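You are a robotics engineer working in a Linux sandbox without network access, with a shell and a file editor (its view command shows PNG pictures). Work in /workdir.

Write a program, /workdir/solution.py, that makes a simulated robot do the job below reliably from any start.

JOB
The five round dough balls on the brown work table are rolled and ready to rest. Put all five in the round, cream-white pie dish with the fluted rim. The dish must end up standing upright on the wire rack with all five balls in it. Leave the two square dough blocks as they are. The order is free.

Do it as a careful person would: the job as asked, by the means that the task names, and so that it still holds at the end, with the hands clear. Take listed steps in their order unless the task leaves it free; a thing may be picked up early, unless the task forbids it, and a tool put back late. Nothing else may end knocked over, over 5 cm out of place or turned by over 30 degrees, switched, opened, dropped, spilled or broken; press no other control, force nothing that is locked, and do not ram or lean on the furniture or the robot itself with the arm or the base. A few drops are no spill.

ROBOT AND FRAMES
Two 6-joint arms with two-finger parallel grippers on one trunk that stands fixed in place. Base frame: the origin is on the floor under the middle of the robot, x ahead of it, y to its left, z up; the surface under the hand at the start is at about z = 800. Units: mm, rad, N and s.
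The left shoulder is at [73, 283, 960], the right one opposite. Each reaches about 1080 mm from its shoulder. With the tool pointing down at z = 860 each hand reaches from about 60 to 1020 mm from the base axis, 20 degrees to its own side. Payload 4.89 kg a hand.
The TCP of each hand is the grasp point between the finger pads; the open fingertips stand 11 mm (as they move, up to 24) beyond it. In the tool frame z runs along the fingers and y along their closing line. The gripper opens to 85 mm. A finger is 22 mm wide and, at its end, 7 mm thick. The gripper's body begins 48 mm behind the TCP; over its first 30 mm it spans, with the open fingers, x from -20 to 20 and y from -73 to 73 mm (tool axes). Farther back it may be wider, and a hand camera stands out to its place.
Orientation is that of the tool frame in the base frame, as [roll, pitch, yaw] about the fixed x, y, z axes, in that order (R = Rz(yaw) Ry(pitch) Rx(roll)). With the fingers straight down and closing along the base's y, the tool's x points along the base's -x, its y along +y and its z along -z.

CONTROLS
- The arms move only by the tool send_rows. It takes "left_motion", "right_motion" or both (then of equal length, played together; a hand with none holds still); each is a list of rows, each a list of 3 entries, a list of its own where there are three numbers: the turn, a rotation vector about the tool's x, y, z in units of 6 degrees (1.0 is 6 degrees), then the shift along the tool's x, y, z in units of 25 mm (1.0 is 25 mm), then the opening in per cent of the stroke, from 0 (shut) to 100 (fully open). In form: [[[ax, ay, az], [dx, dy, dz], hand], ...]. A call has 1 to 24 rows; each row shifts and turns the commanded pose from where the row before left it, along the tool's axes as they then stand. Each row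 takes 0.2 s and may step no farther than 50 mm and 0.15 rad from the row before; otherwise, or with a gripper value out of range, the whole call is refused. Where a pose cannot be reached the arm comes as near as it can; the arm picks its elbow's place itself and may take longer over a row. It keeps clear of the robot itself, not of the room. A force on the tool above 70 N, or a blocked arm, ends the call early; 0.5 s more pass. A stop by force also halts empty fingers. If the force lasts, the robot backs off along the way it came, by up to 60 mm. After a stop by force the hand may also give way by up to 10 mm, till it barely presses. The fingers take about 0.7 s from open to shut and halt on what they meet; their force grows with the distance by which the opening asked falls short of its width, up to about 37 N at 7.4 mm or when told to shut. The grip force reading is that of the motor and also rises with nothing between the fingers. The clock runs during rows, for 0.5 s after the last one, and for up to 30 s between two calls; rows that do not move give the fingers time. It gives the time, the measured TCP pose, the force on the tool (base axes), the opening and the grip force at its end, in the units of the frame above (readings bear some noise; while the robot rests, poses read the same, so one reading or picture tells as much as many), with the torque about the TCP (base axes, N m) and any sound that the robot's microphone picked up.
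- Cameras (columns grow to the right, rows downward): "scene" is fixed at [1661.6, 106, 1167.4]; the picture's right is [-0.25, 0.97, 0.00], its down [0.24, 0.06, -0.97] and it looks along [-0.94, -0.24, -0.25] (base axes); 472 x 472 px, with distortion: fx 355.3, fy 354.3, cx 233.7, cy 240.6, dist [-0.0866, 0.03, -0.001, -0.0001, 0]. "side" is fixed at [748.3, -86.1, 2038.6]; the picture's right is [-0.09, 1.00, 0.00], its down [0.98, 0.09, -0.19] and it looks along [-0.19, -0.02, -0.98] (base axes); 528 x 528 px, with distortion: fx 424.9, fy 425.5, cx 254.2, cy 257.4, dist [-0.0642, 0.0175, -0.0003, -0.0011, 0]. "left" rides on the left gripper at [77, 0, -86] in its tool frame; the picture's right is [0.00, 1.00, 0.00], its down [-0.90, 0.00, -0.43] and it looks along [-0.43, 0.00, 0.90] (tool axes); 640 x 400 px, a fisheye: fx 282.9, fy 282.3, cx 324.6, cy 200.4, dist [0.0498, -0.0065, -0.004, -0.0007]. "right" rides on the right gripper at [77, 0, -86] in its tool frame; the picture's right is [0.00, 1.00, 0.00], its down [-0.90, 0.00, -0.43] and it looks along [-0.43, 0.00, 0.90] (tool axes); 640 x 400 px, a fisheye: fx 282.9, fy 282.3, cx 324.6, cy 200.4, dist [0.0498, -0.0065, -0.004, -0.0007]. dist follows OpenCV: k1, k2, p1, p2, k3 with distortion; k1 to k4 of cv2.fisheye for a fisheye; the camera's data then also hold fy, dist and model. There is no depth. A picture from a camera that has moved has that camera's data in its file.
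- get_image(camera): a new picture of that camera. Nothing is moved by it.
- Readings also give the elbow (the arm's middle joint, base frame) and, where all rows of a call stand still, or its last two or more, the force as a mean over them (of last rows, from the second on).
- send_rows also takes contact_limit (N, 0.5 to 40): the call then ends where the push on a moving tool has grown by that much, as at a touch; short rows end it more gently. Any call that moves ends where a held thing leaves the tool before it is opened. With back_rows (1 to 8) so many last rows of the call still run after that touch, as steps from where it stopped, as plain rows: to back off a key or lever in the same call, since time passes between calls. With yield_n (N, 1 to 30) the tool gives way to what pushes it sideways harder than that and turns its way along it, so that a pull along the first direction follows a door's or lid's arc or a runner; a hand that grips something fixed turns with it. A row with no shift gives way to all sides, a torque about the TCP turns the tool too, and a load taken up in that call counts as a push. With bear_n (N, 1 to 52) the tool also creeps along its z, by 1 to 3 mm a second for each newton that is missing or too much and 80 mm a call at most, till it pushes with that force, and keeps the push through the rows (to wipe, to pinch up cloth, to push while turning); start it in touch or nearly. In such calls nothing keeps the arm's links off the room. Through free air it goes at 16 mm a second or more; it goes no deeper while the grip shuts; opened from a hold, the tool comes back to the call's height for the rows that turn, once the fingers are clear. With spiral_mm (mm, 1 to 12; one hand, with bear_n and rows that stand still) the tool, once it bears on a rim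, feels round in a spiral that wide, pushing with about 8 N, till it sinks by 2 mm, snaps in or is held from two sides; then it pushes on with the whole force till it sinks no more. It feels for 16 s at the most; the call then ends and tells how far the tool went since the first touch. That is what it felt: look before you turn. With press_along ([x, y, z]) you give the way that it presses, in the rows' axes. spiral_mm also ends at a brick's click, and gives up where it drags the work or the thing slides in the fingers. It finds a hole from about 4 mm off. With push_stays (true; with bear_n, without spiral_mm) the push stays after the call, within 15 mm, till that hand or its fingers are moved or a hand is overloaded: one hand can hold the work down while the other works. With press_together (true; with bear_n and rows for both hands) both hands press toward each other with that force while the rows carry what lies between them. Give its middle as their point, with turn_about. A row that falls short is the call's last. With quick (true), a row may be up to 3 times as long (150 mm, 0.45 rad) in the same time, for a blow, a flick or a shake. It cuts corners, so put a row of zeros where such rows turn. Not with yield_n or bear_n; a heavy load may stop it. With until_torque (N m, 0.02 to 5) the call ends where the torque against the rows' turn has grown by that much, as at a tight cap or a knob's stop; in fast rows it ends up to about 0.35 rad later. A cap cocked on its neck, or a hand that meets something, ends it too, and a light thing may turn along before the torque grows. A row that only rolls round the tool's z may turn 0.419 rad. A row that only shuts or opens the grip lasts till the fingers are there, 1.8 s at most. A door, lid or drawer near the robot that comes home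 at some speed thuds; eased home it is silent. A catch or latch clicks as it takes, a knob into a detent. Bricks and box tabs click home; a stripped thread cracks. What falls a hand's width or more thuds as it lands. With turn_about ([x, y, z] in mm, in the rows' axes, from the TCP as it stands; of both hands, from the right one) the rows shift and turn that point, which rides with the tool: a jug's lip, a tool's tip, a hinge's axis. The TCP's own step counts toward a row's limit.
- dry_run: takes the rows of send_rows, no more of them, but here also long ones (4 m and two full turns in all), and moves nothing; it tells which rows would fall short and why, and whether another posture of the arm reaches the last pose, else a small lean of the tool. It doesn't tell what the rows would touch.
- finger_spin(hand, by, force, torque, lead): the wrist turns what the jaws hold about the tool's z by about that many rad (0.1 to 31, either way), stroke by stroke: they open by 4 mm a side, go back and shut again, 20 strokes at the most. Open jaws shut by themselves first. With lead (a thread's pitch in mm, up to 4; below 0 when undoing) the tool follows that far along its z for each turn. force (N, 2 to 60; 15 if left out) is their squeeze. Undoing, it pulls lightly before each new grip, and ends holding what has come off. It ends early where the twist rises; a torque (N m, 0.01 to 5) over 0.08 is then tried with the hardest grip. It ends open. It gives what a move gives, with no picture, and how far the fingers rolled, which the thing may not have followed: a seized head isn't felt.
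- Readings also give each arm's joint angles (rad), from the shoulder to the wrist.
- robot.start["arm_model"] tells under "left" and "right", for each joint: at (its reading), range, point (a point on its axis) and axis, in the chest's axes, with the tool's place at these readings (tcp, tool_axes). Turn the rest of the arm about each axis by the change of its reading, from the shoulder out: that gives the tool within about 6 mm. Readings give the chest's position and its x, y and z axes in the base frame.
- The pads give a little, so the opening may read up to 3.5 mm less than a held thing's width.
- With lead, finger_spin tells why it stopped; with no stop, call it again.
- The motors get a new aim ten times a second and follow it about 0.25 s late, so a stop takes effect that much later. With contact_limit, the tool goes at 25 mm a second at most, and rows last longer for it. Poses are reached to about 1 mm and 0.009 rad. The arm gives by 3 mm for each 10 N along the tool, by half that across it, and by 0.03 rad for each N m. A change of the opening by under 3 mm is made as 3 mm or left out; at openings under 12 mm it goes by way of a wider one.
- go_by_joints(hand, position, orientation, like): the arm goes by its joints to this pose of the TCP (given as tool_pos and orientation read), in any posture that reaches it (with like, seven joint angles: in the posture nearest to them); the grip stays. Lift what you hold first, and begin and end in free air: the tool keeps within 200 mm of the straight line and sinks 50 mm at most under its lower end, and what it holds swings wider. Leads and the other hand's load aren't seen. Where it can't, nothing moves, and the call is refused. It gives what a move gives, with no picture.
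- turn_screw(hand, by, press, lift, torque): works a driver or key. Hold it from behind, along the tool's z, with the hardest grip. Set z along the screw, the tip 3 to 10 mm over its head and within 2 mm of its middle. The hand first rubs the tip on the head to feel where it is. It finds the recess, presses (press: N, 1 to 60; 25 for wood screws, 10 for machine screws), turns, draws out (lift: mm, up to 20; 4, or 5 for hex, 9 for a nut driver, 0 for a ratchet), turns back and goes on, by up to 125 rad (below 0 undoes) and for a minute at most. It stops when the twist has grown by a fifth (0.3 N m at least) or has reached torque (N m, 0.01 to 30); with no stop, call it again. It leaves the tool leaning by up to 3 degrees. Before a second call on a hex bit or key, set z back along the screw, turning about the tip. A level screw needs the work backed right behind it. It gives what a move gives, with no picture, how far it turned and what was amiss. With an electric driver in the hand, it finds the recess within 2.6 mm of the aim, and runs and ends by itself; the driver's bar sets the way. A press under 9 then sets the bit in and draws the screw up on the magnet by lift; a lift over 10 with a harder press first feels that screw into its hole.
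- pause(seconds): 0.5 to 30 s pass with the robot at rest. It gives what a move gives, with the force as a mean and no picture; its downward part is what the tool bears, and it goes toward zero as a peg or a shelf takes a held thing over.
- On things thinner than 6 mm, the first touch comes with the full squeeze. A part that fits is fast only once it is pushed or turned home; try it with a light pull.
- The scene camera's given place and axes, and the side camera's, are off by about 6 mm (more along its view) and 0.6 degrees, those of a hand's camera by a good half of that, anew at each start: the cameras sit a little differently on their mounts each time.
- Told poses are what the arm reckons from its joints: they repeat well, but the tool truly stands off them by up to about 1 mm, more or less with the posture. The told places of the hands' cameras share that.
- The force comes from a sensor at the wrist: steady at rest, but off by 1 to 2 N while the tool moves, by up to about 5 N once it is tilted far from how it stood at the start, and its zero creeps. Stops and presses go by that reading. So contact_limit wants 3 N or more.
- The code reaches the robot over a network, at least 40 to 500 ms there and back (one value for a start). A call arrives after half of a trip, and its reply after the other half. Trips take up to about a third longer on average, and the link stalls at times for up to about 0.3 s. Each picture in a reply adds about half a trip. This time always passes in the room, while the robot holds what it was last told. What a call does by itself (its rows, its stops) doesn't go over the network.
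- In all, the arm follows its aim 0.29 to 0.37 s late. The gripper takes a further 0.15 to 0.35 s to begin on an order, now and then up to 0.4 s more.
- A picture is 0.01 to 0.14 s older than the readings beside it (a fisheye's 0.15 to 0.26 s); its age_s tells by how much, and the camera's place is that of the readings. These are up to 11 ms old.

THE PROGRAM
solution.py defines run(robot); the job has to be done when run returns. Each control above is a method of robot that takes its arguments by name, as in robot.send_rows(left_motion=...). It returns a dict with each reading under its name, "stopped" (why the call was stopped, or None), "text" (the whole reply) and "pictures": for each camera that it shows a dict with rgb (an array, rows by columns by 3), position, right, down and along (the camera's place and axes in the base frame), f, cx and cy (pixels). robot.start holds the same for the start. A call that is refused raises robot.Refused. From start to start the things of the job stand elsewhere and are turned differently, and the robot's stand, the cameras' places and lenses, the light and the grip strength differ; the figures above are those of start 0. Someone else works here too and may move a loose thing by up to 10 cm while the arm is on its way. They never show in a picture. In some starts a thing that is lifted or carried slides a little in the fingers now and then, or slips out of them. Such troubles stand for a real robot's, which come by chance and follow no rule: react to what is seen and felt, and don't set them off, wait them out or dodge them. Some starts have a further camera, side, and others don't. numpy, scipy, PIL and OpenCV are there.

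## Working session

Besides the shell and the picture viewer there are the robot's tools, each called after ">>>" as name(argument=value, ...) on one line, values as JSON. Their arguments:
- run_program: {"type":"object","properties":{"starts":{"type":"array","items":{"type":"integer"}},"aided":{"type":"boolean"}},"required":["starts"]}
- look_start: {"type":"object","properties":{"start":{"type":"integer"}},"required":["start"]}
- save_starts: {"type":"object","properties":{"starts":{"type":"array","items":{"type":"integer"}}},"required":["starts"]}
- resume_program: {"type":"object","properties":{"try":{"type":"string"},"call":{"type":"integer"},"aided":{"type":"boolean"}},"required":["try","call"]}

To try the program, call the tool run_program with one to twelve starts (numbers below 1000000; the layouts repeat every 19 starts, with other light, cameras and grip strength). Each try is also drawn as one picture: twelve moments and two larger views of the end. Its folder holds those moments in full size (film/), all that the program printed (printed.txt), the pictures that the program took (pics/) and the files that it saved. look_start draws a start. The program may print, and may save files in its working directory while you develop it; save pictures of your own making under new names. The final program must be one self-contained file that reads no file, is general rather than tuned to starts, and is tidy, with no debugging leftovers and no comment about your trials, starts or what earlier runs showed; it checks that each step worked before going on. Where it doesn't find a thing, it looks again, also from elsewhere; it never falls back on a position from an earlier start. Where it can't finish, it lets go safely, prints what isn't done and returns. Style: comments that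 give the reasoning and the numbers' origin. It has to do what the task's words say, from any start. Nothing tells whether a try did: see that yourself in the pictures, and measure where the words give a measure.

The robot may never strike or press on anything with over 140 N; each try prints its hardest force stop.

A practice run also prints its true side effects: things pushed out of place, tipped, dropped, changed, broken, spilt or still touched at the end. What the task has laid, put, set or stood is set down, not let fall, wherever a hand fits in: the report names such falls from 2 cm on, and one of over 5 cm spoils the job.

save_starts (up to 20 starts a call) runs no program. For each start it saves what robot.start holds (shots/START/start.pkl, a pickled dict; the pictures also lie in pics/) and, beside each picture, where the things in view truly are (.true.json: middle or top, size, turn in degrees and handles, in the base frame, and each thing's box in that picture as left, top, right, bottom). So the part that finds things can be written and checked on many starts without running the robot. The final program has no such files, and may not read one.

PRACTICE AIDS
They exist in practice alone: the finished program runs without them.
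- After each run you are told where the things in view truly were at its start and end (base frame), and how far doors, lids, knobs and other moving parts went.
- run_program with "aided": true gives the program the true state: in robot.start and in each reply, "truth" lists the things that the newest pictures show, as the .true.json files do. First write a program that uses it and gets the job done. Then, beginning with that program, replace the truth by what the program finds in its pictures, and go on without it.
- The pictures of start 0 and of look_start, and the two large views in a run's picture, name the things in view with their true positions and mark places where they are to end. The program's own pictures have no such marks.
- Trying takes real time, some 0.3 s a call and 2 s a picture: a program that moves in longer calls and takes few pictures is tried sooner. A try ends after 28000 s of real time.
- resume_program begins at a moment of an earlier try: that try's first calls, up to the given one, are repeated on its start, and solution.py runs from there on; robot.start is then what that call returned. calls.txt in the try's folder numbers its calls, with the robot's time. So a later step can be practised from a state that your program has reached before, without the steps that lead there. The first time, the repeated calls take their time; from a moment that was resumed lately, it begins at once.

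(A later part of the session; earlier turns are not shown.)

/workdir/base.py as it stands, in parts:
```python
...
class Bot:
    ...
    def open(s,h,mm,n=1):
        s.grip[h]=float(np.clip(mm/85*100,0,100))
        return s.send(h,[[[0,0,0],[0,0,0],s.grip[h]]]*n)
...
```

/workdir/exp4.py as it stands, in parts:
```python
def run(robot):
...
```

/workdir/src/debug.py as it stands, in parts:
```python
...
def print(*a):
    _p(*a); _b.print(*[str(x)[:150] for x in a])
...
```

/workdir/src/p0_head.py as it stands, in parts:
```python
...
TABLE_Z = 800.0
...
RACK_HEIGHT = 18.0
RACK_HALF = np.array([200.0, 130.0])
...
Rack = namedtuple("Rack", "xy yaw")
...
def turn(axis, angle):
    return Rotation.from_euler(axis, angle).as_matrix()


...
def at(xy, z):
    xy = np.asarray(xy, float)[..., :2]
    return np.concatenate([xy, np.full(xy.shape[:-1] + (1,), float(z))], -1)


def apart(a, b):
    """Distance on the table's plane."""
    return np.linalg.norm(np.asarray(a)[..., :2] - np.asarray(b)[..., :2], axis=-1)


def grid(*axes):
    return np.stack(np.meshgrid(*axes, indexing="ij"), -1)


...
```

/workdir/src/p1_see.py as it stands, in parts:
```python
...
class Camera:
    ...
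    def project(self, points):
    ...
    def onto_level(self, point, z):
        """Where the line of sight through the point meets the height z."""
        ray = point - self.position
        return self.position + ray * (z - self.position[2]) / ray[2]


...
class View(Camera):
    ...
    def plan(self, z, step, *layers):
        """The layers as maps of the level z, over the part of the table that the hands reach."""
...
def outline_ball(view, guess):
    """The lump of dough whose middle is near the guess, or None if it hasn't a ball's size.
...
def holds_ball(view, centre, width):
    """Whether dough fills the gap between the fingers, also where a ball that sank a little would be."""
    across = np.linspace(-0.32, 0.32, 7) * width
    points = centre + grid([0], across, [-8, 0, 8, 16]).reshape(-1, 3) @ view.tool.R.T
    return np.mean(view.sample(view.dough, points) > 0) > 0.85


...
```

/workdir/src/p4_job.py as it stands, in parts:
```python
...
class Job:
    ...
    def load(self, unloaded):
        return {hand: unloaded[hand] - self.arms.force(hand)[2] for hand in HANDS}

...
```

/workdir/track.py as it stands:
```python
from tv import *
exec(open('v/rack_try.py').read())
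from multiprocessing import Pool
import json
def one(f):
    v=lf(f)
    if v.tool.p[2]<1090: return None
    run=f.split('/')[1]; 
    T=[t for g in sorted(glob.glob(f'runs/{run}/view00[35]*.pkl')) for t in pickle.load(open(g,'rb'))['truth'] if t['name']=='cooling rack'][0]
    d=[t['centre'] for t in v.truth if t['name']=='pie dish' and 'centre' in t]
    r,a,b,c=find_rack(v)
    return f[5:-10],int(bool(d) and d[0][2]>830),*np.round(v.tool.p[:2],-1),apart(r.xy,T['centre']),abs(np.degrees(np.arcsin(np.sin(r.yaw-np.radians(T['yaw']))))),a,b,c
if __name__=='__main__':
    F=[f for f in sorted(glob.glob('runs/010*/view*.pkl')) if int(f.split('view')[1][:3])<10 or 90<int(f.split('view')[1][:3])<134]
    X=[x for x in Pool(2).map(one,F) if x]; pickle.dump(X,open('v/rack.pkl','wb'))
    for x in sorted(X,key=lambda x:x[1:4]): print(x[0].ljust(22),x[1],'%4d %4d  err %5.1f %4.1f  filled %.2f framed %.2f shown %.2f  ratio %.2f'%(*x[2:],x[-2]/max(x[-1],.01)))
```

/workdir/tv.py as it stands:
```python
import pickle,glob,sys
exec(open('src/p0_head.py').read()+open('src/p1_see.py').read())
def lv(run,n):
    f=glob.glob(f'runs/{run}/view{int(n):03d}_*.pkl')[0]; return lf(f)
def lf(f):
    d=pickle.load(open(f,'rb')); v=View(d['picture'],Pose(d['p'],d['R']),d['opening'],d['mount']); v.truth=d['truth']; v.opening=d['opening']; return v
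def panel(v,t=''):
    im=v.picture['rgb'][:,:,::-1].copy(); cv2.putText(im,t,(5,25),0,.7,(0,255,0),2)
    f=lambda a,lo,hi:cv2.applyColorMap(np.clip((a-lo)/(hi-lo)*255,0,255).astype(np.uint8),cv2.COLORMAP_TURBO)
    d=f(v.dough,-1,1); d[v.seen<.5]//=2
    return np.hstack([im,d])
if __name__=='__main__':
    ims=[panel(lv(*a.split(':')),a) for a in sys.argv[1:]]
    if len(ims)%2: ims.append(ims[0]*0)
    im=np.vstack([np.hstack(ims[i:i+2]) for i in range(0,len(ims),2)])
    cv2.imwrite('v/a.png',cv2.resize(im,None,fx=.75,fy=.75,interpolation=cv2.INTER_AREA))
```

```bash
cd /workdir && python3 - <<'E'
s=open('track.py').read()
a=s.index("    T=[t for g"); b=s.index("    d=[t['centre']")
s=s[:a]+"""    T=[t for g in sorted(glob.glob(f'shots/{int(run.split("start")[1])%19}/pics/*.true.json')) for t in json.load(open(g))['things'] if t['name']=='rack'][0]; T['centre']=T['top']
"""+s[b:]
open('track.py','w').write(s)
E
time python3 track.py
```

```text
010_start5/view095     0  350  -60  err  76.8 89.3  filled 0.10 framed 0.15 shown 0.17  ratio 0.88
010_start1/view007     0  400   40  err  20.5  0.7  filled 0.15 framed 0.17 shown 0.56  ratio 0.31
010_start13/view007    0  400   40  err 250.9 26.8  filled 0.00 framed 0.03 shown 0.11  ratio 0.26
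010_start14/view007    0  400   40  err 843.0 88.3  filled 0.00 framed 0.00 shown 0.00  ratio 0.00
010_start15/view007    0  400   40  err   3.4  1.3  filled 0.20 framed 0.17 shown 0.44  ratio 0.38
010_start16/view007    0  400   40  err  21.4  0.5  filled 0.26 framed 0.28 shown 0.60  ratio 0.46
010_start17/view007    0  400   40  err 850.2 52.3  filled 0.00 framed 0.00 shown 0.00  ratio 0.00
010_start18/view007    0  400   40  err 138.3 13.3  filled 0.01 framed 0.03 shown 0.23  ratio 0.13
010_start2/view007     0  400   40  err 878.7 17.3  filled 0.00 framed 0.00 shown 0.00  ratio 0.00
010_start3/view007     0  400   40  err   0.7  0.8  filled 0.11 framed 0.40 shown 0.68  ratio 0.58
010_start4/view007     0  400   40  err 1078.7 61.3  filled 0.00 framed 0.00 shown 0.06  ratio 0.00
010_start5/view007     0  400   40  err   4.8  0.5  filled 0.07 framed 0.24 shown 0.36  ratio 0.68
010_start6/view007     0  400   40  err   2.1  1.7  filled 0.06 framed 0.07 shown 0.25  ratio 0.28
010_start4/view098     0  420  -80  err 393.1  5.7  filled 0.00 framed 0.02 shown 0.23  ratio 0.11
010_start4/view009     0  560   60  err 397.2  2.7  filled 0.00 framed 0.03 shown 0.27  ratio 0.10
010_start1/view003     0  640 -290  err   1.8  1.0  filled 0.86 framed 0.61 shown 0.88  ratio 0.70
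010_start13/view003    0  640 -290  err   4.6  0.8  filled 0.65 framed 0.45 shown 0.80  ratio 0.57
010_start14/view003    0  640 -290  err   5.7  0.8  filled 0.76 framed 0.51 shown 0.80  ratio 0.64
010_start15/view003    0  640 -290  err   5.9  0.2  filled 0.91 framed 0.72 shown 0.88  ratio 0.81
010_start16/view003    0  640 -290  err   3.3  0.2  filled 0.94 framed 0.69 shown 0.85  ratio 0.80
010_start17/view003    0  640 -290  err   5.7  0.2  filled 0.64 framed 0.34 shown 0.60  ratio 0.56
010_start18/view003    0  640 -290  err   0.7  0.2  filled 0.63 framed 0.54 shown 0.87  ratio 0.62
010_start2/view003     0  640 -290  err   1.7  0.0  filled 0.84 framed 0.66 shown 0.94  ratio 0.71
010_start3/view003     0  640 -290  err   2.3  0.5  filled 0.80 framed 0.77 shown 0.91  ratio 0.84
010_start4/view003     0  640 -290  err   0.7  0.8  filled 0.45 framed 0.38 shown 0.67  ratio 0.57
010_start4/view100     0  640 -290  err   1.4  0.2  filled 0.53 framed 0.44 shown 0.75  ratio 0.58
010_start5/view003     0  640 -290  err   2.0  0.7  filled 0.81 framed 0.63 shown 0.74  ratio 0.85
010_start5/view097     0  640 -290  err   0.3  0.8  filled 0.85 framed 0.68 shown 0.74  ratio 0.92
010_start6/view003     0  640 -290  err   4.8  0.5  filled 0.43 framed 0.45 shown 0.65  ratio 0.70
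010_start1/view005     0  740 -240  err   2.7  0.7  filled 0.90 framed 0.67 shown 0.86  ratio 0.79
010_start13/view005    0  740 -240  err   2.6  0.8  filled 0.72 framed 0.54 shown 0.77  ratio 0.70
010_start14/view005    0  740 -240  err   1.1  0.3  filled 0.92 framed 0.69 shown 0.90  ratio 0.76
010_start15/view005    0  740 -240  err   4.3  0.0  filled 0.79 framed 0.51 shown 0.56  ratio 0.91
010_start16/view005    0  740 -240  err   2.7  0.0  filled 0.76 framed 0.55 shown 0.61  ratio 0.92
010_start17/view005    0  740 -240  err   1.5  0.5  filled 0.84 framed 0.43 shown 0.58  ratio 0.74
010_start18/view005    0  740 -240  err   1.7  0.3  filled 0.75 framed 0.57 shown 0.82  ratio 0.69
010_start2/view005     0  740 -240  err   1.4  0.0  filled 0.91 framed 0.71 shown 0.86  ratio 0.83
010_start3/view005     0  740 -240  err   2.7  0.5  filled 0.82 framed 0.64 shown 0.74  ratio 0.88
010_start4/view005     0  740 -240  err   0.7  0.0  filled 0.72 framed 0.63 shown 0.92  ratio 0.69
010_start5/view005     0  740 -240  err   2.1  0.8  filled 0.91 framed 0.77 shown 0.81  ratio 0.95
010_start6/view005     0  740 -240  err   2.2  0.2  filled 0.60 framed 0.60 shown 0.78  ratio 0.76
010_start1/view113     1  560 -380  err   0.3  0.5  filled 0.17 framed 0.48 shown 0.71  ratio 0.67
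010_start1/view123     1  560 -380  err   0.7  0.3  filled 0.17 framed 0.47 shown 0.71  ratio 0.66
010_start1/view133     1  560 -380  err   1.7  0.2  filled 0.18 framed 0.50 shown 0.71  ratio 0.69
010_start13/view113    1  560 -380  err   5.0  0.2  filled 0.04 framed 0.33 shown 0.52  ratio 0.62
010_start13/view123    1  560 -380  err   5.2  0.7  filled 0.04 framed 0.33 shown 0.54  ratio 0.60
010_start13/view133    1  560 -380  err   4.6  0.3  filled 0.05 framed 0.33 shown 0.56  ratio 0.58
010_start15/view111    1  560 -380  err   7.4  0.5  filled 0.22 framed 0.43 shown 0.73  ratio 0.59
010_start15/view121    1  560 -380  err   6.7  0.2  filled 0.22 framed 0.44 shown 0.70  ratio 0.64
010_start15/view131    1  560 -380  err   7.6  0.7  filled 0.22 framed 0.44 shown 0.75  ratio 0.58
010_start16/view112    1  560 -380  err   4.0  0.2  filled 0.19 framed 0.42 shown 0.58  ratio 0.71
010_start16/view122    1  560 -380  err   4.7  0.0  filled 0.19 framed 0.42 shown 0.60  ratio 0.69
010_start16/view132    1  560 -380  err   4.7  0.0  filled 0.19 framed 0.41 shown 0.58  ratio 0.71
010_start17/view117    1  560 -380  err  80.6 89.7  filled 0.11 framed 0.22 shown 0.35  ratio 0.64
010_start17/view127    1  560 -380  err  93.5 89.7  filled 0.04 framed 0.18 shown 0.28  ratio 0.65
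010_start18/view112    1  560 -380  err   1.4  0.0  filled 0.12 framed 0.28 shown 0.70  ratio 0.40
010_start18/view122    1  560 -380  err   1.7  0.0  filled 0.12 framed 0.29 shown 0.71  ratio 0.40
010_start18/view132    1  560 -380  err   1.4  0.2  filled 0.13 framed 0.34 shown 0.69  ratio 0.49
010_start2/view113     1  560 -380  err   2.4  0.5  filled 0.12 framed 0.36 shown 0.65  ratio 0.55
010_start2/view123     1  560 -380  err   3.3  0.3  filled 0.12 framed 0.36 shown 0.68  ratio 0.52
010_start2/view133     1  560 -380  err   2.9  0.3  filled 0.12 framed 0.35 shown 0.68  ratio 0.52
010_start3/view112     1  560 -380  err   2.3  0.3  filled 0.15 framed 0.50 shown 0.70  ratio 0.72
010_start3/view122     1  560 -380  err   3.1  0.3  filled 0.16 framed 0.52 shown 0.72  ratio 0.73
010_start3/view132     1  560 -380  err   3.0  0.3  filled 0.15 framed 0.51 shown 0.71  ratio 0.72
010_start4/view129     1  560 -380  err  23.4  0.8  filled 0.01 framed 0.22 shown 0.62  ratio 0.35
010_start5/view125     1  560 -380  err   1.8  0.8  filled 0.15 framed 0.37 shown 0.44  ratio 0.86
010_start6/view114     1  560 -380  err 352.8 51.6  filled 0.00 framed 0.02 shown 0.04  ratio 0.42
010_start6/view124     1  560 -380  err 1051.1 48.7  filled 0.00 framed 0.00 shown 0.00  ratio 0.00
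010_start1/view109     1  640 -290  err   0.7  0.8  filled 0.21 framed 0.46 shown 0.71  ratio 0.64
010_start1/view119     1  640 -290  err   0.3  0.8  filled 0.20 framed 0.45 shown 0.69  ratio 0.65
010_start1/view129     1  640 -290  err   1.2  1.0  filled 0.22 framed 0.49 shown 0.72  ratio 0.68
010_start13/view109    1  640 -290  err   3.7  0.5  filled 0.15 framed 0.42 shown 0.62  ratio 0.67
010_start13/view119    1  640 -290  err   3.7  0.5  filled 0.13 framed 0.42 shown 0.63  ratio 0.67
010_start13/view129    1  640 -290  err   4.3  0.8  filled 0.12 framed 0.42 shown 0.61  ratio 0.68
010_start14/view109    1  640 -290  err  23.9  1.2  filled 0.20 framed 0.41 shown 0.74  ratio 0.56
010_start15/view107    1  640 -290  err   5.3  0.2  filled 0.23 framed 0.48 shown 0.67  ratio 0.71
010_start15/view117    1  640 -290  err   5.1  0.0  filled 0.22 framed 0.47 shown 0.69  ratio 0.68
010_start15/view127    1  640 -290  err   5.5  0.2  filled 0.23 framed 0.50 shown 0.68  ratio 0.74
010_start16/view108    1  640 -290  err   4.0  0.3  filled 0.20 framed 0.42 shown 0.55  ratio 0.76
010_start16/view118    1  640 -290  err   4.7  0.2  filled 0.20 framed 0.46 shown 0.60  ratio 0.77
010_start16/view128    1  640 -290  err   4.0  0.2  filled 0.21 framed 0.43 shown 0.60  ratio 0.72
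010_start17/view113    1  640 -290  err  92.1 89.0  filled 0.15 framed 0.26 shown 0.46  ratio 0.58
010_start17/view123    1  640 -290  err   8.4  0.0  filled 0.14 framed 0.36 shown 0.62  ratio 0.58
010_start17/view133    1  640 -290  err   8.4  0.0  filled 0.15 framed 0.36 shown 0.59  ratio 0.61
010_start18/view108    1  640 -290  err   0.7  0.7  filled 0.16 framed 0.42 shown 0.64  ratio 0.66
010_start18/view118    1  640 -290  err   0.7  0.7  filled 0.15 framed 0.38 shown 0.66  ratio 0.58
010_start18/view128    1  640 -290  err   0.3  0.3  filled 0.14 framed 0.37 shown 0.58  ratio 0.65
010_start2/view109     1  640 -290  err   1.7  0.2  filled 0.17 framed 0.43 shown 0.69  ratio 0.63
010_start2/view119     1  640 -290  err   1.9  0.0  filled 0.18 framed 0.46 shown 0.72  ratio 0.64
010_start2/view129     1  640 -290  err   1.7  0.0  filled 0.16 framed 0.42 shown 0.69  ratio 0.61
010_start3/view108     1  640 -290  err   2.4  0.5  filled 0.15 framed 0.51 shown 0.67  ratio 0.76
010_start3/view118     1  640 -290  err   2.4  0.5  filled 0.16 framed 0.52 shown 0.67  ratio 0.78
010_start3/view128     1  640 -290  err   2.4  0.3  filled 0.17 framed 0.51 shown 0.65  ratio 0.78
010_start4/view125     1  640 -290  err  11.5  0.0  filled 0.01 framed 0.24 shown 0.66  ratio 0.37
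010_start5/view121     1  640 -290  err   1.7  1.0  filled 0.19 framed 0.48 shown 0.56  ratio 0.85
010_start5/view131     1  640 -290  err   2.0  0.7  filled 0.20 framed 0.47 shown 0.55  ratio 0.86
010_start6/view110     1  640 -290  err 320.7 60.4  filled 0.00 framed 0.02 shown 0.10  ratio 0.22
010_start6/view120     1  640 -290  err 907.1 19.3  filled 0.00 framed 0.00 shown 0.04  ratio 0.00
010_start6/view130     1  640 -290  err 223.5  0.5  filled 0.01 framed 0.09 shown 0.14  ratio 0.63
010_start16/view126    1  670 -300  err 248.8  0.5  filled 0.22 framed 0.21 shown 0.30  ratio 0.70
010_start16/view116    1  680 -300  err 248.8  0.3  filled 0.22 framed 0.21 shown 0.29  ratio 0.70
010_start16/view106    1  680 -290  err 248.8  0.5  filled 0.22 framed 0.21 shown 0.30  ratio 0.71
010_start1/view115     1  700  -60  err   3.3  1.0  filled 0.11 framed 0.34 shown 0.46  ratio 0.75
010_start1/view125     1  700  -60  err   1.7  1.4  filled 0.11 framed 0.33 shown 0.50  ratio 0.66
010_start13/view115    1  700  -60  err   1.8  0.7  filled 0.01 framed 0.39 shown 0.64  ratio 0.61
010_start13/view125    1  700  -60  err   1.7  0.7  filled 0.02 framed 0.38 shown 0.63  ratio 0.60
010_start15/view113    1  700  -60  err 438.8 56.0  filled 0.00 framed 0.02 shown 0.07  ratio 0.31
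010_start15/view123    1  700  -60  err 406.1 51.3  filled 0.00 framed 0.02 shown 0.11  ratio 0.18
010_start15/view133    1  700  -60  err 935.4 50.7  filled 0.00 framed 0.00 shown 0.00  ratio 0.00
010_start16/view114    1  700  -60  err 254.0 10.6  filled 0.06 framed 0.07 shown 0.19  ratio 0.40
010_start16/view124    1  700  -60  err 254.0 10.6  filled 0.06 framed 0.06 shown 0.17  ratio 0.39
010_start17/view119    1  700  -60  err   2.1  0.5  filled 0.15 framed 0.44 shown 0.58  ratio 0.76
010_start17/view129    1  700  -60  err   1.5  0.5  filled 0.15 framed 0.43 shown 0.57  ratio 0.75
010_start18/view114    1  700  -60  err   2.6  0.7  filled 0.03 framed 0.26 shown 0.49  ratio 0.53
010_start18/view124    1  700  -60  err   3.1  0.5  filled 0.04 framed 0.25 shown 0.49  ratio 0.50
010_start2/view115     1  700  -60  err   2.4  0.2  filled 0.15 framed 0.50 shown 0.62  ratio 0.81
010_start2/view125     1  700  -60  err   1.7  0.3  filled 0.15 framed 0.48 shown 0.61  ratio 0.79
010_start3/view114     1  700  -60  err 244.4  6.3  filled 0.17 framed 0.13 shown 0.32  ratio 0.42
010_start3/view124     1  700  -60  err 247.1  6.3  filled 0.15 framed 0.12 shown 0.30  ratio 0.39
010_start4/view131     1  700  -60  err 411.3 73.3  filled 0.00 framed 0.01 shown 0.12  ratio 0.12
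010_start5/view127     1  700  -60  err   3.1  0.7  filled 0.14 framed 0.40 shown 0.50  ratio 0.80
010_start6/view116     1  700  -60  err 316.1 30.7  filled 0.01 framed 0.03 shown 0.14  ratio 0.24
010_start6/view126     1  700  -60  err 344.7 11.2  filled 0.01 framed 0.05 shown 0.17  ratio 0.27
010_start15/view115    1  730 -390  err   5.3  0.0  filled 0.24 framed 0.46 shown 0.63  ratio 0.74
010_start15/view125    1  730 -390  err   7.4  0.2  filled 0.26 framed 0.49 shown 0.68  ratio 0.72
010_start15/view105    1  730 -380  err   4.6  0.3  filled 0.24 framed 0.51 shown 0.67  ratio 0.76
010_start3/view106     1  730 -280  err   2.1  0.3  filled 0.20 framed 0.52 shown 0.58  ratio 0.90
010_start3/view116     1  730 -280  err   1.8  0.3  filled 0.20 framed 0.53 shown 0.61  ratio 0.88
010_start3/view126     1  730 -280  err   2.1  0.3  filled 0.19 framed 0.50 shown 0.56  ratio 0.91
010_start1/view111     1  740 -240  err   3.6  0.5  filled 0.23 framed 0.49 shown 0.62  ratio 0.79
010_start1/view121     1  740 -240  err   2.4  0.7  filled 0.24 framed 0.47 shown 0.65  ratio 0.73
010_start1/view131     1  740 -240  err   4.5  0.7  filled 0.22 framed 0.45 shown 0.61  ratio 0.74
010_start13/view111    1  740 -240  err   2.2  0.8  filled 0.12 framed 0.40 shown 0.57  ratio 0.71
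010_start13/view121    1  740 -240  err   2.2  1.0  filled 0.13 framed 0.39 shown 0.57  ratio 0.68
010_start13/view131    1  740 -240  err   2.6  0.8  filled 0.13 framed 0.41 shown 0.59  ratio 0.69
010_start14/view111    1  740 -240  err   1.4  0.5  filled 0.25 framed 0.47 shown 0.72  ratio 0.65
010_start15/view109    1  740 -240  err  22.0  0.2  filled 0.14 framed 0.35 shown 0.43  ratio 0.82
010_start15/view119    1  740 -240  err  22.6  0.3  filled 0.14 framed 0.30 shown 0.40  ratio 0.77
010_start15/view129    1  740 -240  err   5.3  0.3  filled 0.15 framed 0.33 shown 0.39  ratio 0.85
010_start16/view110    1  740 -240  err   3.3  0.2  filled 0.06 framed 0.30 shown 0.35  ratio 0.84
010_start16/view120    1  740 -240  err   2.7  0.2  filled 0.06 framed 0.29 shown 0.35  ratio 0.82
010_start16/view130    1  740 -240  err   2.7  0.0  filled 0.06 framed 0.30 shown 0.35  ratio 0.85
010_start17/view115    1  740 -240  err   2.7  0.0  filled 0.17 framed 0.37 shown 0.52  ratio 0.71
010_start17/view125    1  740 -240  err   3.0  0.0  filled 0.18 framed 0.36 shown 0.50  ratio 0.72
010_start18/view110    1  740 -240  err 251.7  3.3  filled 0.12 framed 0.18 shown 0.35  ratio 0.52
010_start18/view120    1  740 -240  err   2.4  0.2  filled 0.13 framed 0.36 shown 0.56  ratio 0.63
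010_start18/view130    1  740 -240  err   2.3  0.3  filled 0.13 framed 0.34 shown 0.54  ratio 0.63
010_start2/view111     1  740 -240  err   1.9  0.2  filled 0.19 framed 0.46 shown 0.59  ratio 0.77
010_start2/view121     1  740 -240  err   2.4  0.0  filled 0.20 framed 0.45 shown 0.60  ratio 0.75
010_start2/view131     1  740 -240  err   2.4  0.2  filled 0.19 framed 0.45 shown 0.59  ratio 0.76
010_start3/view110     1  740 -240  err 247.8  6.3  filled 0.15 framed 0.13 shown 0.26  ratio 0.51
010_start3/view120     1  740 -240  err 251.4  6.3  filled 0.15 framed 0.13 shown 0.25  ratio 0.53
010_start3/view130     1  740 -240  err 250.8  6.3  filled 0.15 framed 0.13 shown 0.26  ratio 0.51
010_start4/view127     1  740 -240  err   3.3  0.2  filled 0.07 framed 0.33 shown 0.62  ratio 0.52
010_start5/view123     1  740 -240  err   3.1  0.7  filled 0.22 framed 0.54 shown 0.58  ratio 0.93
010_start5/view133     1  740 -240  err   1.7  0.5  filled 0.23 framed 0.56 shown 0.61  ratio 0.92
010_start6/view112     1  740 -240  err 221.9  3.3  filled 0.01 framed 0.12 shown 0.27  ratio 0.44
010_start6/view122     1  740 -240  err 218.6  3.3  filled 0.02 framed 0.09 shown 0.23  ratio 0.38
010_start6/view132     1  740 -240  err 338.0 61.2  filled 0.00 framed 0.02 shown 0.03  ratio 0.60
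010_start2/view107     1  780 -290  err   1.7  0.2  filled 0.25 framed 0.53 shown 0.66  ratio 0.80
010_start2/view117     1  780 -290  err   2.4  0.3  filled 0.25 framed 0.54 shown 0.65  ratio 0.83
010_start2/view127     1  780 -290  err   2.4  0.2  filled 0.24 framed 0.53 shown 0.66  ratio 0.80
010_start17/view111    1  780 -120  err   1.3  0.3  filled 0.21 framed 0.46 shown 0.62  ratio 0.75
010_start17/view121    1  780 -120  err   2.7  0.7  filled 0.20 framed 0.46 shown 0.62  ratio 0.74
010_start17/view131    1  780 -120  err   2.0  0.3  filled 0.20 framed 0.44 shown 0.57  ratio 0.78
010_start6/view128     1  790 -380  err 214.0  0.2  filled 0.11 framed 0.13 shown 0.28  ratio 0.46
010_start1/view127     1  790 -280  err   1.7  0.5  filled 0.24 framed 0.50 shown 0.65  ratio 0.77
010_start6/view108     1  800 -380  err 212.2  0.3  filled 0.12 framed 0.15 shown 0.26  ratio 0.58
010_start6/view118     1  800 -380  err 216.7  0.2  filled 0.13 framed 0.15 shown 0.27  ratio 0.55
010_start1/view107     1  800 -280  err   1.2  0.7  filled 0.25 framed 0.52 shown 0.67  ratio 0.78
010_start1/view117     1  800 -280  err   1.0  0.5  filled 0.24 framed 0.49 shown 0.63  ratio 0.78
010_start5/view119     1  800 -270  err   1.7  0.5  filled 0.22 framed 0.55 shown 0.60  ratio 0.92
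010_start5/view129     1  800 -270  err   0.7  0.7  filled 0.22 framed 0.54 shown 0.59  ratio 0.90
010_start18/view106    1  810 -320  err   1.7  0.3  filled 0.19 framed 0.41 shown 0.58  ratio 0.71
010_start18/view116    1  810 -320  err 269.6  7.3  filled 0.19 framed 0.13 shown 0.26  ratio 0.50
010_start18/view126    1  810 -320  err 271.8  7.3  filled 0.19 framed 0.13 shown 0.24  ratio 0.54
010_start4/view133     1  820 -370  err   0.7  0.2  filled 0.24 framed 0.36 shown 0.46  ratio 0.78
010_start4/view123     1  830 -360  err   0.7  0.3  filled 0.22 framed 0.40 shown 0.52  ratio 0.78
010_start14/view107    1  830 -330  err   1.9  0.7  filled 0.27 framed 0.57 shown 0.70  ratio 0.82
010_start13/view107    1  830 -290  err   1.7  0.7  filled 0.18 framed 0.48 shown 0.61  ratio 0.78
010_start13/view117    1  830 -290  err   1.7  0.7  filled 0.17 framed 0.47 shown 0.61  ratio 0.78
010_start13/view127    1  830 -290  err   1.7  0.7  filled 0.19 framed 0.48 shown 0.63  ratio 0.77
real	0m17.244s
user	0m30.441s
sys	0m2.263s
```

```bash
cd /workdir && cat > v/rack_try.py <<'E'
def find_rack(view, last=None):
    """The rack, from its wires: thin grey lines on the saturated table. None if not seen."""
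    step = 2.0
    points, seen, saturation, dough = view.plan(TABLE_Z + RACK_HEIGHT - 2, step, view.saturation, view.dough)
    background = cv2.morphologyEx(saturation, cv2.MORPH_CLOSE, np.ones((7, 7)))
    # Wires say nothing over the grey floor, nor where the dish, its dough or the fingers hide them.
    telling = (ndimage.binary_erosion(seen, iterations=3) & (background > 0.55)
               & ~ndimage.binary_dilation(ndimage.binary_erosion(dough > 0, iterations=3), iterations=8))
    wire = np.clip((background - saturation - 0.04) / 0.08, 0, 1) * telling
    vote = (np.minimum(4 * cv2.blur(wire, (9, 9)), 1) * 2 - 1) * telling

    # Coarse: the 400 x 260 rectangles that hold most wire, tried at every 4 degrees.
    coarse = cv2.resize(vote.astype(np.float32), None, fx=0.25, fy=0.25, interpolation=cv2.INTER_AREA)
    span = np.arange(-31, 32) * 4 * step
    guesses = []
    for yaw in np.radians(np.arange(0, 180, 4)):
        inside = (abs(grid(span, span) @ turn("z", yaw)[:2, :2]) < RACK_HALF).all(-1)
        match = cv2.filter2D(coarse, -1, inside / inside.sum(), borderType=cv2.BORDER_CONSTANT)
        index = np.array(np.unravel_index(match.argmax(), match.shape))
        guesses.append((match.max(), *points[0, 0, :2] + (4 * index + 1.5) * step, yaw))
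    guesses = [guess[1:] for guess in sorted(guesses)[-3:]] + ([] if last is None else [(*last.xy, last.yaw)])

    # Fine: the frame is a wire with bare table outside it.
    def frame(margin):
        a, b = RACK_HALF + margin
        long, short = np.linspace(-180, 180, 37), np.linspace(-110, 110, 23)
        return np.array([[[x, y] for y in (-b, b) for x in long] + [[x, y] for x in (-a, a) for y in short]])

    def fit_frame(place):
        rings = np.vstack([frame(margin) for margin in (-2, 6, 11, 16)])
        for reach, spread in ((30, 0.07), (5, 0.012)):
            shifts = place[:2] + grid(*[np.linspace(-reach, reach, 15)] * 2).reshape(-1, 2)
            blurred = cv2.GaussianBlur(wire, (0, 0), 0.5 + reach / 30)
            trials = []
            for yaw in place[2] + np.linspace(-spread, spread, 9):
                cells = (shifts[:, None, None] + rings @ turn("z", yaw)[:2, :2].T - points[0, 0, :2]) / step
                values = ndimage.map_coordinates(blurred, np.moveaxis(cells, -1, 0), order=1).mean(2)
                score = values[:, 0] - values[:, 1:].mean(1)
                trials.append((score.max(), *shifts[score.argmax()], yaw))
            score, *place = max(trials)
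        return score, *place

    score, x, y, yaw = max(map(fit_frame, guesses))
    return Rack(np.array([x, y]), yaw), score
E
cat > track.py <<'E'
from tv import *
exec(open('v/rack_try.py').read())
from multiprocessing import Pool
import json
def one(f):
    v=lf(f)
    if v.tool.p[2]<1090 or v.tool.p[0]<500: return None
    run=f.split('/')[1]; 
    T=[t for g in sorted(glob.glob(f'shots/{int(run.split("start")[1])%19}/pics/*.true.json')) for t in json.load(open(g))['things'] if t['name']=='rack'][0]; T['centre']=T['top']
    d=[t['centre'] for t in v.truth if t['name']=='pie dish' and 'centre' in t]
    out=[f[5:-10],int(bool(d) and d[0][2]>830)]
    c=np.array(T['centre'][:2]); y=np.radians(T['yaw'])
    for last in (None,Rack(c+2,y),Rack(c+[50,-40],y+.1)):
        r,a=find_rack(v,last); out+=[apart(r.xy,T['centre']),a]
    return out
if __name__=='__main__':
    F=[f for f in sorted(glob.glob('runs/010*/view*.pkl')) if int(f.split('view')[1][:3])<10 or 90<int(f.split('view')[1][:3])<124]
    X=[x for x in Pool(2).map(one,F) if x]; A=np.array([x[1:] for x in X]); np.set_printoptions(precision=2,suppress=True,linewidth=150)
    for on in(0,1):
        for j,n in((1,'blind'),(3,'prior'),(5,'stale')):
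            B=A[A[:,0]==on]; g=B[:,j]<10
            print(on,n,'good',g.sum(),'of',len(B),'score pct',np.percentile(B[g,j+1],[0,5,25,50]),'bad',[(round(e),round(float(s),2)) for e,s in B[~g][:,j:j+2] if s>.12])
    print([x[0] for x in X if x[4]>10 or x[5]<.3])
E
time python3 track.py
```

```text
0 blind good 25 of 27 score pct [0.34 0.39 0.51 0.62] bad [(24, 0.56)]
0 prior good 26 of 27 score pct [0.28 0.35 0.47 0.61] bad [(24, 0.56)]
0 stale good 25 of 27 score pct [0.34 0.39 0.51 0.62] bad [(24, 0.56)]
1 blind good 79 of 86 score pct [0.22 0.28 0.35 0.43] bad [(23, 0.4), (24, 0.41), (24, 0.41), (22, 0.35), (21, 0.28), (23, 0.24)]
1 prior good 80 of 86 score pct [0.21 0.28 0.35 0.43] bad [(23, 0.4), (24, 0.41), (24, 0.41), (22, 0.35), (23, 0.31), (23, 0.25)]
1 stale good 79 of 86 score pct [0.22 0.28 0.35 0.43] bad [(23, 0.4), (24, 0.41), (24, 0.41), (22, 0.35), (21, 0.28), (23, 0.24)]
['010_start13/view005', '010_start13/view111', '010_start13/view121', '010_start14/view109', '010_start15/view109', '010_start15/view123', '010_start16/view110', '010_start16/view114', '010_start16/view120', '010_start17/view117', '010_start18/view112', '010_start18/view114', '010_start18/view122', '010_start4/view009', '010_start6/view110', '010_start6/view114', '010_start6/view116', '010_start6/view120']
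real	1m3.674s
user	2m0.488s
sys	0m2.783s
```

```bash
cd /workdir && sed -i 's/for margin in (-2, 6, 11, 16)/for margin in (-2, 8, 19, 22)/' v/rack_try.py && sed -i 's/for last in (None,Rack(c+2,y),Rack(c+\[50,-40\],y+.1)):/for last in (None,):/; s/((1,.blind.),(3,.prior.),(5,.stale.))/((1,"blind"),)/; s/x\[4\]>10 or x\[5\]<.3/x[2]>10/' track.py && time python3 track.py
```

```text
0 blind good 24 of 27 score pct [0.38 0.44 0.52 0.63] bad [(23, 0.55), (23, 0.38)]
1 blind good 76 of 86 score pct [0.22 0.28 0.36 0.44] bad [(23, 0.39), (23, 0.4), (24, 0.43), (22, 0.37), (23, 0.33), (23, 0.31), (23, 0.38), (22, 0.39), (23, 0.27)]
['010_start13/view005', '010_start13/view111', '010_start13/view121', '010_start14/view109', '010_start15/view109', '010_start15/view119', '010_start16/view114', '010_start17/view003', '010_start17/view113', '010_start17/view115', '010_start17/view117', '010_start4/view009', '010_start6/view114']
real	0m18.877s
user	0m35.405s
sys	0m1.404s
```

```bash
cd /workdir && cat > t1.py <<'E'
from tv import *
exec(open('v/rack_try.py').read())
ims=[]
for a,T in (('010_start13:5',(914,-289,109)),('010_start17:3',(945,-141,-87)),('010_start15:109',(768,-380,6))):
    v=lv(*a.split(':')); r,s=find_rack(v)
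    pts=at(grid(np.arange(-260,260,1.),np.arange(-260,260,1.))+T[:2],816); px=v.project(pts).astype(np.float32)
    im=cv2.remap(v.picture['rgb'][:,:,::-1].copy(),px,None,cv2.INTER_CUBIC)
    for (c,y),col in(((np.array(T[:2]),np.radians(T[2])),(0,255,0)),((r.xy,r.yaw),(255,0,0))):
        for sx in(-1,1):
            for sy in(-1,1):
                q=c+turn('z',y)[:2,:2]@(RACK_HALF*[sx,sy])-T[:2]+260; cv2.circle(im,(int(q[1]),int(q[0])),3,col,-1)
    ims.append(im)
cv2.imwrite('v/a.png',np.hstack(ims))
E
python3 t1.py
```

```text
(no output)
```

View /workdir/v/a.png

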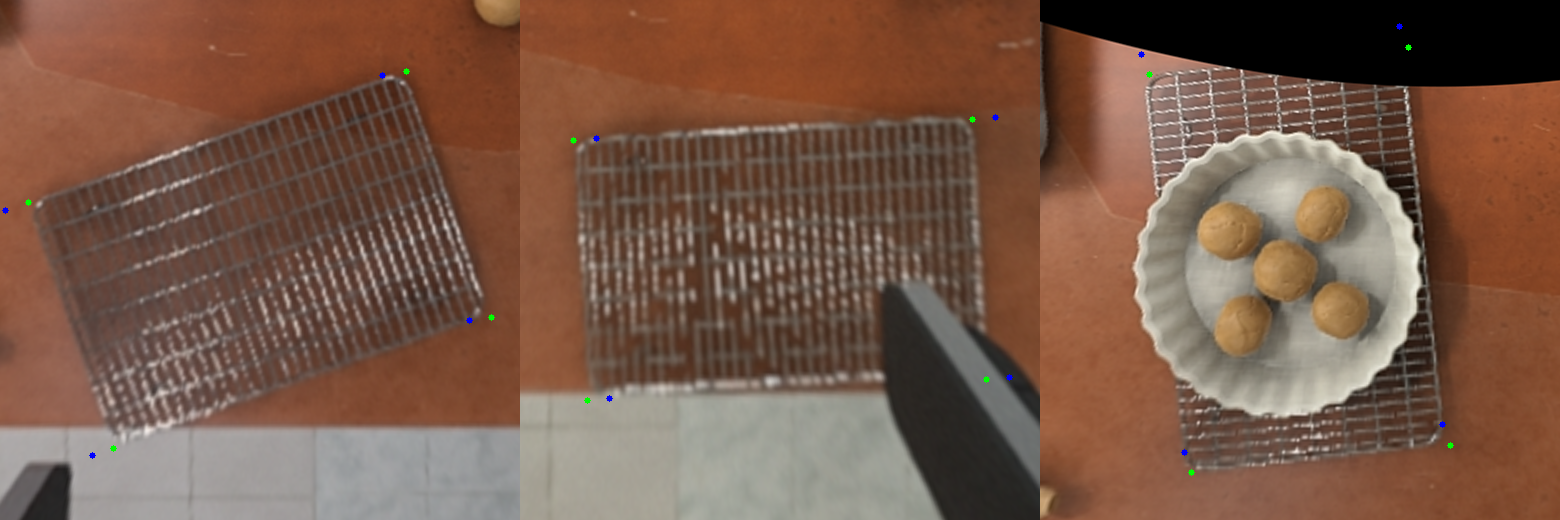

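```bash
cd /workdir && cat > t1.py <<'E'
from tv import *
src=open('v/rack_try.py').read().replace("    score, x, y, yaw = max(","    G.update(locals())\n    score, x, y, yaw = max(")
G={}; exec(src)
ims=[]
np.set_printoptions(precision=2,suppress=True,linewidth=200)
for a,T in (('010_start13:5',(914,-289,109)),('010_start17:3',(945,-141,-87)),('010_start15:109',(768,-380,6))):
    v=lv(*a.split(':')); r,s=find_rack(v); print(a,r,s,np.array(G['guesses']))
    c=((np.array(T[:2])-G['points'][0,0,:2])/2).astype(int)
    w=np.pad(np.dstack([G['wire'],G['wire'],G['telling']*.4+G['wire']*.6]),((130,130),(130,130),(0,0)))[c[0]:c[0]+260,c[1]:c[1]+260]
    ims.append(cv2.resize((w*255).astype(np.uint8),None,fx=2,fy=2))
cv2.imwrite('v/a.png',np.hstack(ims))
E
python3 t1.py
```

```text
010_start13:5 Rack(xy=array([ 919.57, -311.43]), yaw=np.float64(1.9139555921538758)) 0.5453703 [[ 911.   -285.      1.82]
 [ 911.   -285.      1.95]
 [ 911.   -285.      1.88]]
010_start17:3 Rack(xy=array([ 942.86, -118.14]), yaw=np.float64(1.6230160819145565)) 0.38410467 [[ 935.   -141.      1.54]
 [ 935.   -141.      1.68]
 [ 935.   -141.      1.61]]
010_start15:109 Rack(xy=array([ 747.71, -388.14]), yaw=np.float64(0.10781317007977319)) 0.36950752 [[ 767.   -373.      0.  ]
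 [ 767.   -381.      0.14]
 [ 767.   -381.      0.07]]
```

View /workdir/v/a.png

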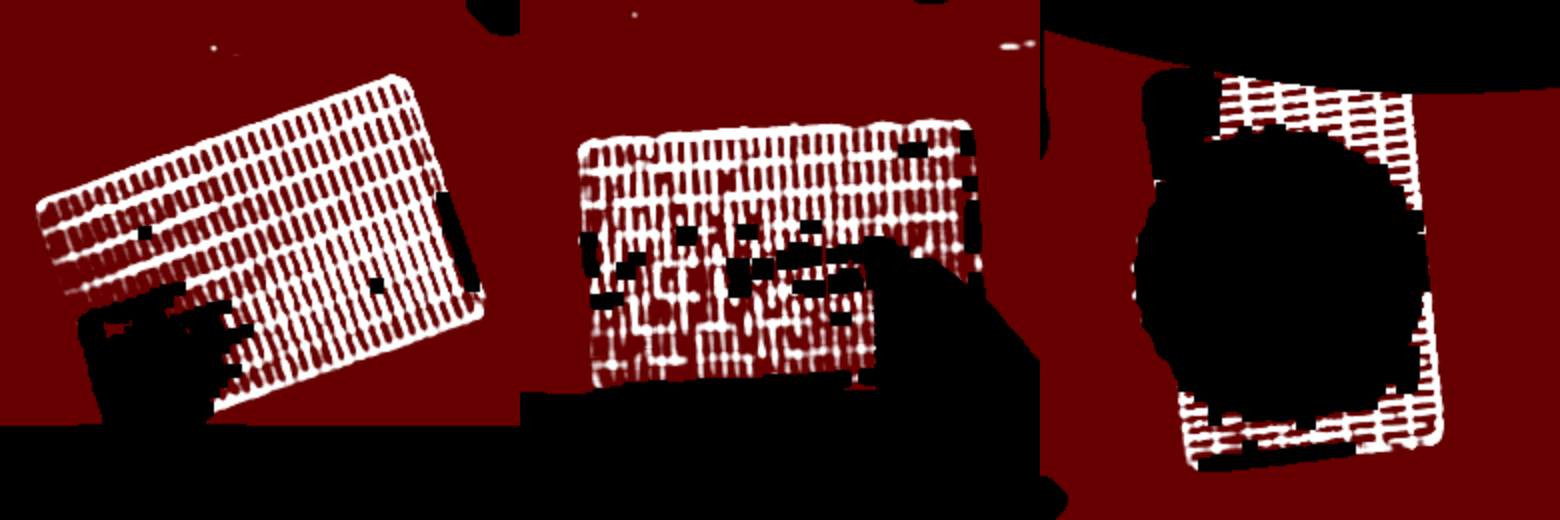

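```bash
cd /workdir && cat > v/rack_try.py <<'E'
def find_rack(view):
    """The rack, from its wires: thin grey lines on the saturated table. None if not seen."""
    step = 2.0
    points, seen, saturation, dough = view.plan(TABLE_Z + RACK_HEIGHT - 2, step, view.saturation, view.dough)
    background = cv2.morphologyEx(saturation, cv2.MORPH_CLOSE, np.ones((7, 7)))
    # Nothing is told by the grey floor, nor where the dish, its dough or the fingers hide the table.
    hidden = ~ndimage.binary_erosion(seen, iterations=3) | ndimage.binary_opening(background < 0.55, np.ones((13, 13)))
    hidden |= ndimage.binary_dilation(ndimage.binary_erosion(dough > 0, iterations=3), iterations=8)
    hidden = ndimage.binary_dilation(hidden, iterations=2)
    wire = np.maximum(np.clip((background - saturation - 0.04) / 0.08, 0, 1), background < 0.55) * ~hidden
    # Up to +1 on the rack, -1 on bare table, 0 where hidden; the rack's border comes out 4 too wide.
    vote = ((np.minimum(4 * cv2.blur(wire, (9, 9)), 1) * 2 - 1) * ~hidden).astype(np.float32)

    # Coarse: the 400 x 260 rectangles that hold most wire, tried at every 4 degrees.
    coarse = cv2.resize(vote, None, fx=0.25, fy=0.25, interpolation=cv2.INTER_AREA)
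    span = np.arange(-31, 32) * 4 * step
    guesses = []
    for yaw in np.radians(np.arange(0, 180, 4)):
        inside = (abs(grid(span, span) @ turn("z", yaw)[:2, :2]) < RACK_HALF).all(-1)
        match = cv2.filter2D(coarse, -1, inside / inside.sum(), borderType=cv2.BORDER_CONSTANT)
        index = np.array(np.unravel_index(match.argmax(), match.shape))
        guesses.append((match.max(), *points[0, 0, :2] + (4 * index + 1.5) * step, yaw))

    # Fine: rack just inside the border and bare table just outside.
    def border(margin):
        a, b = RACK_HALF + margin
        long, short = np.linspace(-180, 180, 37), np.linspace(-110, 110, 23)
        return np.array([[x, y] for y in (-b, b) for x in long] + [[x, y] for x in (-a, a) for y in short])

    def fit_border(guess):
        place = np.array(guess[1:])
        rings = np.array([border(margin) for margin in (-8, 2, 8, 18)])
        for reach, spread in ((30, 0.07), (5, 0.012)):
            shifts = place[:2] + grid(*[np.linspace(-reach, reach, 13)] * 2).reshape(-1, 2)
            trials = []
            for yaw in place[2] + np.linspace(-spread, spread, 9):
                cells = (shifts[:, None, None] + rings @ turn("z", yaw)[:2, :2].T - points[0, 0, :2]) / step
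                score = ndimage.map_coordinates(vote, np.moveaxis(cells, -1, 0), order=1).mean(2) @ [1, 1, -1, -1] / 4
                trials.append((score.max(), *shifts[score.argmax()], yaw))
            score, *place = max(trials)
        return score, *place

    score, x, y, yaw = max(map(fit_border, sorted(guesses)[-3:]))
    return Rack(np.array([x, y]), yaw), score
E
sed -i 's/find_rack(v,last)/find_rack(v)/; s/if s>.12/if s>.0/' track.py; time python3 track.py
```

```text
0 blind good 26 of 27 score pct [0.55 0.56 0.6  0.7 ] bad [(412, 0.15)]
1 blind good 86 of 86 score pct [0.39 0.44 0.51 0.58] bad []
['010_start4/view009']
real	0m17.992s
user	0m33.798s
sys	0m1.300s
```

```bash
cd /workdir && sed -i "s/if v.tool.p\[2\]<1090 or v.tool.p\[0\]<500/if v.tool.p[2]<1090/; s/F=\[f for f in sorted(glob.glob('runs\/010\*\/view\*.pkl')).*/F=sorted(glob.glob('runs\/009*\/view*.pkl'))[::3]/; s/if s>.0/if s>.25/; s/^    print(\[x\[0\].*//" track.py && time python3 track.py
python3 - <<'E'
p='src/p1_see.py'; s=open(p).read()
new=open('v/rack_try.py').read().replace("    return Rack(np.array([x, y]), yaw), score","    # A border that is wholly in sight scores 1, one half hidden by the dish 0.4 to 0.6.\n    return Rack(np.array([x, y]), yaw) if score > 0.36 else None")
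s=s[:s.index('def find_rack(view):')]+new
open(p,'w').write(s)
E
cat > tsink.py <<'E'
from tv import *
import re
def sink(view,hold):
    """How far down the fingers a held ball has got; None if there is none."""
    centre=view.tool.p+view.tool.R@hold
    ball=outline_ball(view,centre)
    if ball is None: return None,None
    eye,seen=[(p-view.tool.p)@view.tool.R for p in (view.position,ball.centre)]
    return (eye+(seen-eye)*(hold[0]-eye[0])/(seen[0]-eye[0])-hold)[2],ball
out=[]
for f in sorted(glob.glob('runs/010*/view*_right.pkl')):
    d=pickle.load(open(f,'rb'))
    if d['p'][2]<830 and d['opening']>55:
        v=lf(f); t=min([t for t in v.truth if t['name']=='dough ball'],key=lambda t:apart(t['centre'],v.tool.p))
        b=outline_ball(v,at(v.tool.p,819)); hold=v.tool.R.T@(v.onto_level(b.centre,819)-v.tool.p); z0=v.tool.p[2]-t['centre'][2]
    elif 860<d['p'][2]<895 and 35<d['opening']<52:
        v=lf(f); t=min([t for t in v.truth if t['name']=='dough ball'],key=lambda t:apart(t['centre'],v.tool.p)+abs(t['centre'][2]-v.tool.p[2])*.3)
        s,b=sink(v,hold); true=v.tool.p[2]-t['centre'][2]-z0
        out.append((np.nan if s is None else s,true,holds_ball(v,v.tool.p+v.tool.R@hold,v.opening)))
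        if s is None or abs(s-true)>3: print(f,s,true)
A=np.array(out,float); g=A[:,1]<20; print(len(A),'none',np.isnan(A[g,0]).sum(),'err',np.nanmean(A[g,0]-A[g,1]),np.nanstd(A[g,0]-A[g,1]),'range',np.nanpercentile(A[g,0],[0,5,50,95,100]))
E
python3 tsink.py | tail -12
```

```text
0 blind good 97 of 128 score pct [0.12 0.27 0.41 0.51] bad []
1 blind good 3 of 4 score pct [0.24 0.25 0.3  0.37] bad []
runs/010_start15/view062_right.pkl -0.017620235414454122 3.2000000000000455
runs/010_start16/view062_right.pkl -0.2388728291118154 2.8999999999999773
runs/010_start16/view077_right.pkl -0.6817219474806819 2.8999999999999773
runs/010_start18/view062_right.pkl 0.06345929633930769 3.599999999999909
runs/010_start4/view033_right.pkl None 57.0
runs/010_start4/view034_right.pkl None 57.0
runs/010_start4/view078_right.pkl -2.222150112791204 2.599999999999909
runs/010_start4/view093_right.pkl -0.2857322218522791 3.0
runs/010_start5/view075_right.pkl None 57.89999999999998
runs/010_start5/view076_right.pkl None 57.89999999999998
runs/010_start6/view062_right.pkl -2.135372551156669 2.400000000000091
124 none 0 err -0.3944922266929315 1.4876870390848835 range [-2.22215011 -0.2412158   2.63953755  4.67132355  6.36813154]
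real	0m21.376s
user	0m38.281s
sys	0m2.103s
```

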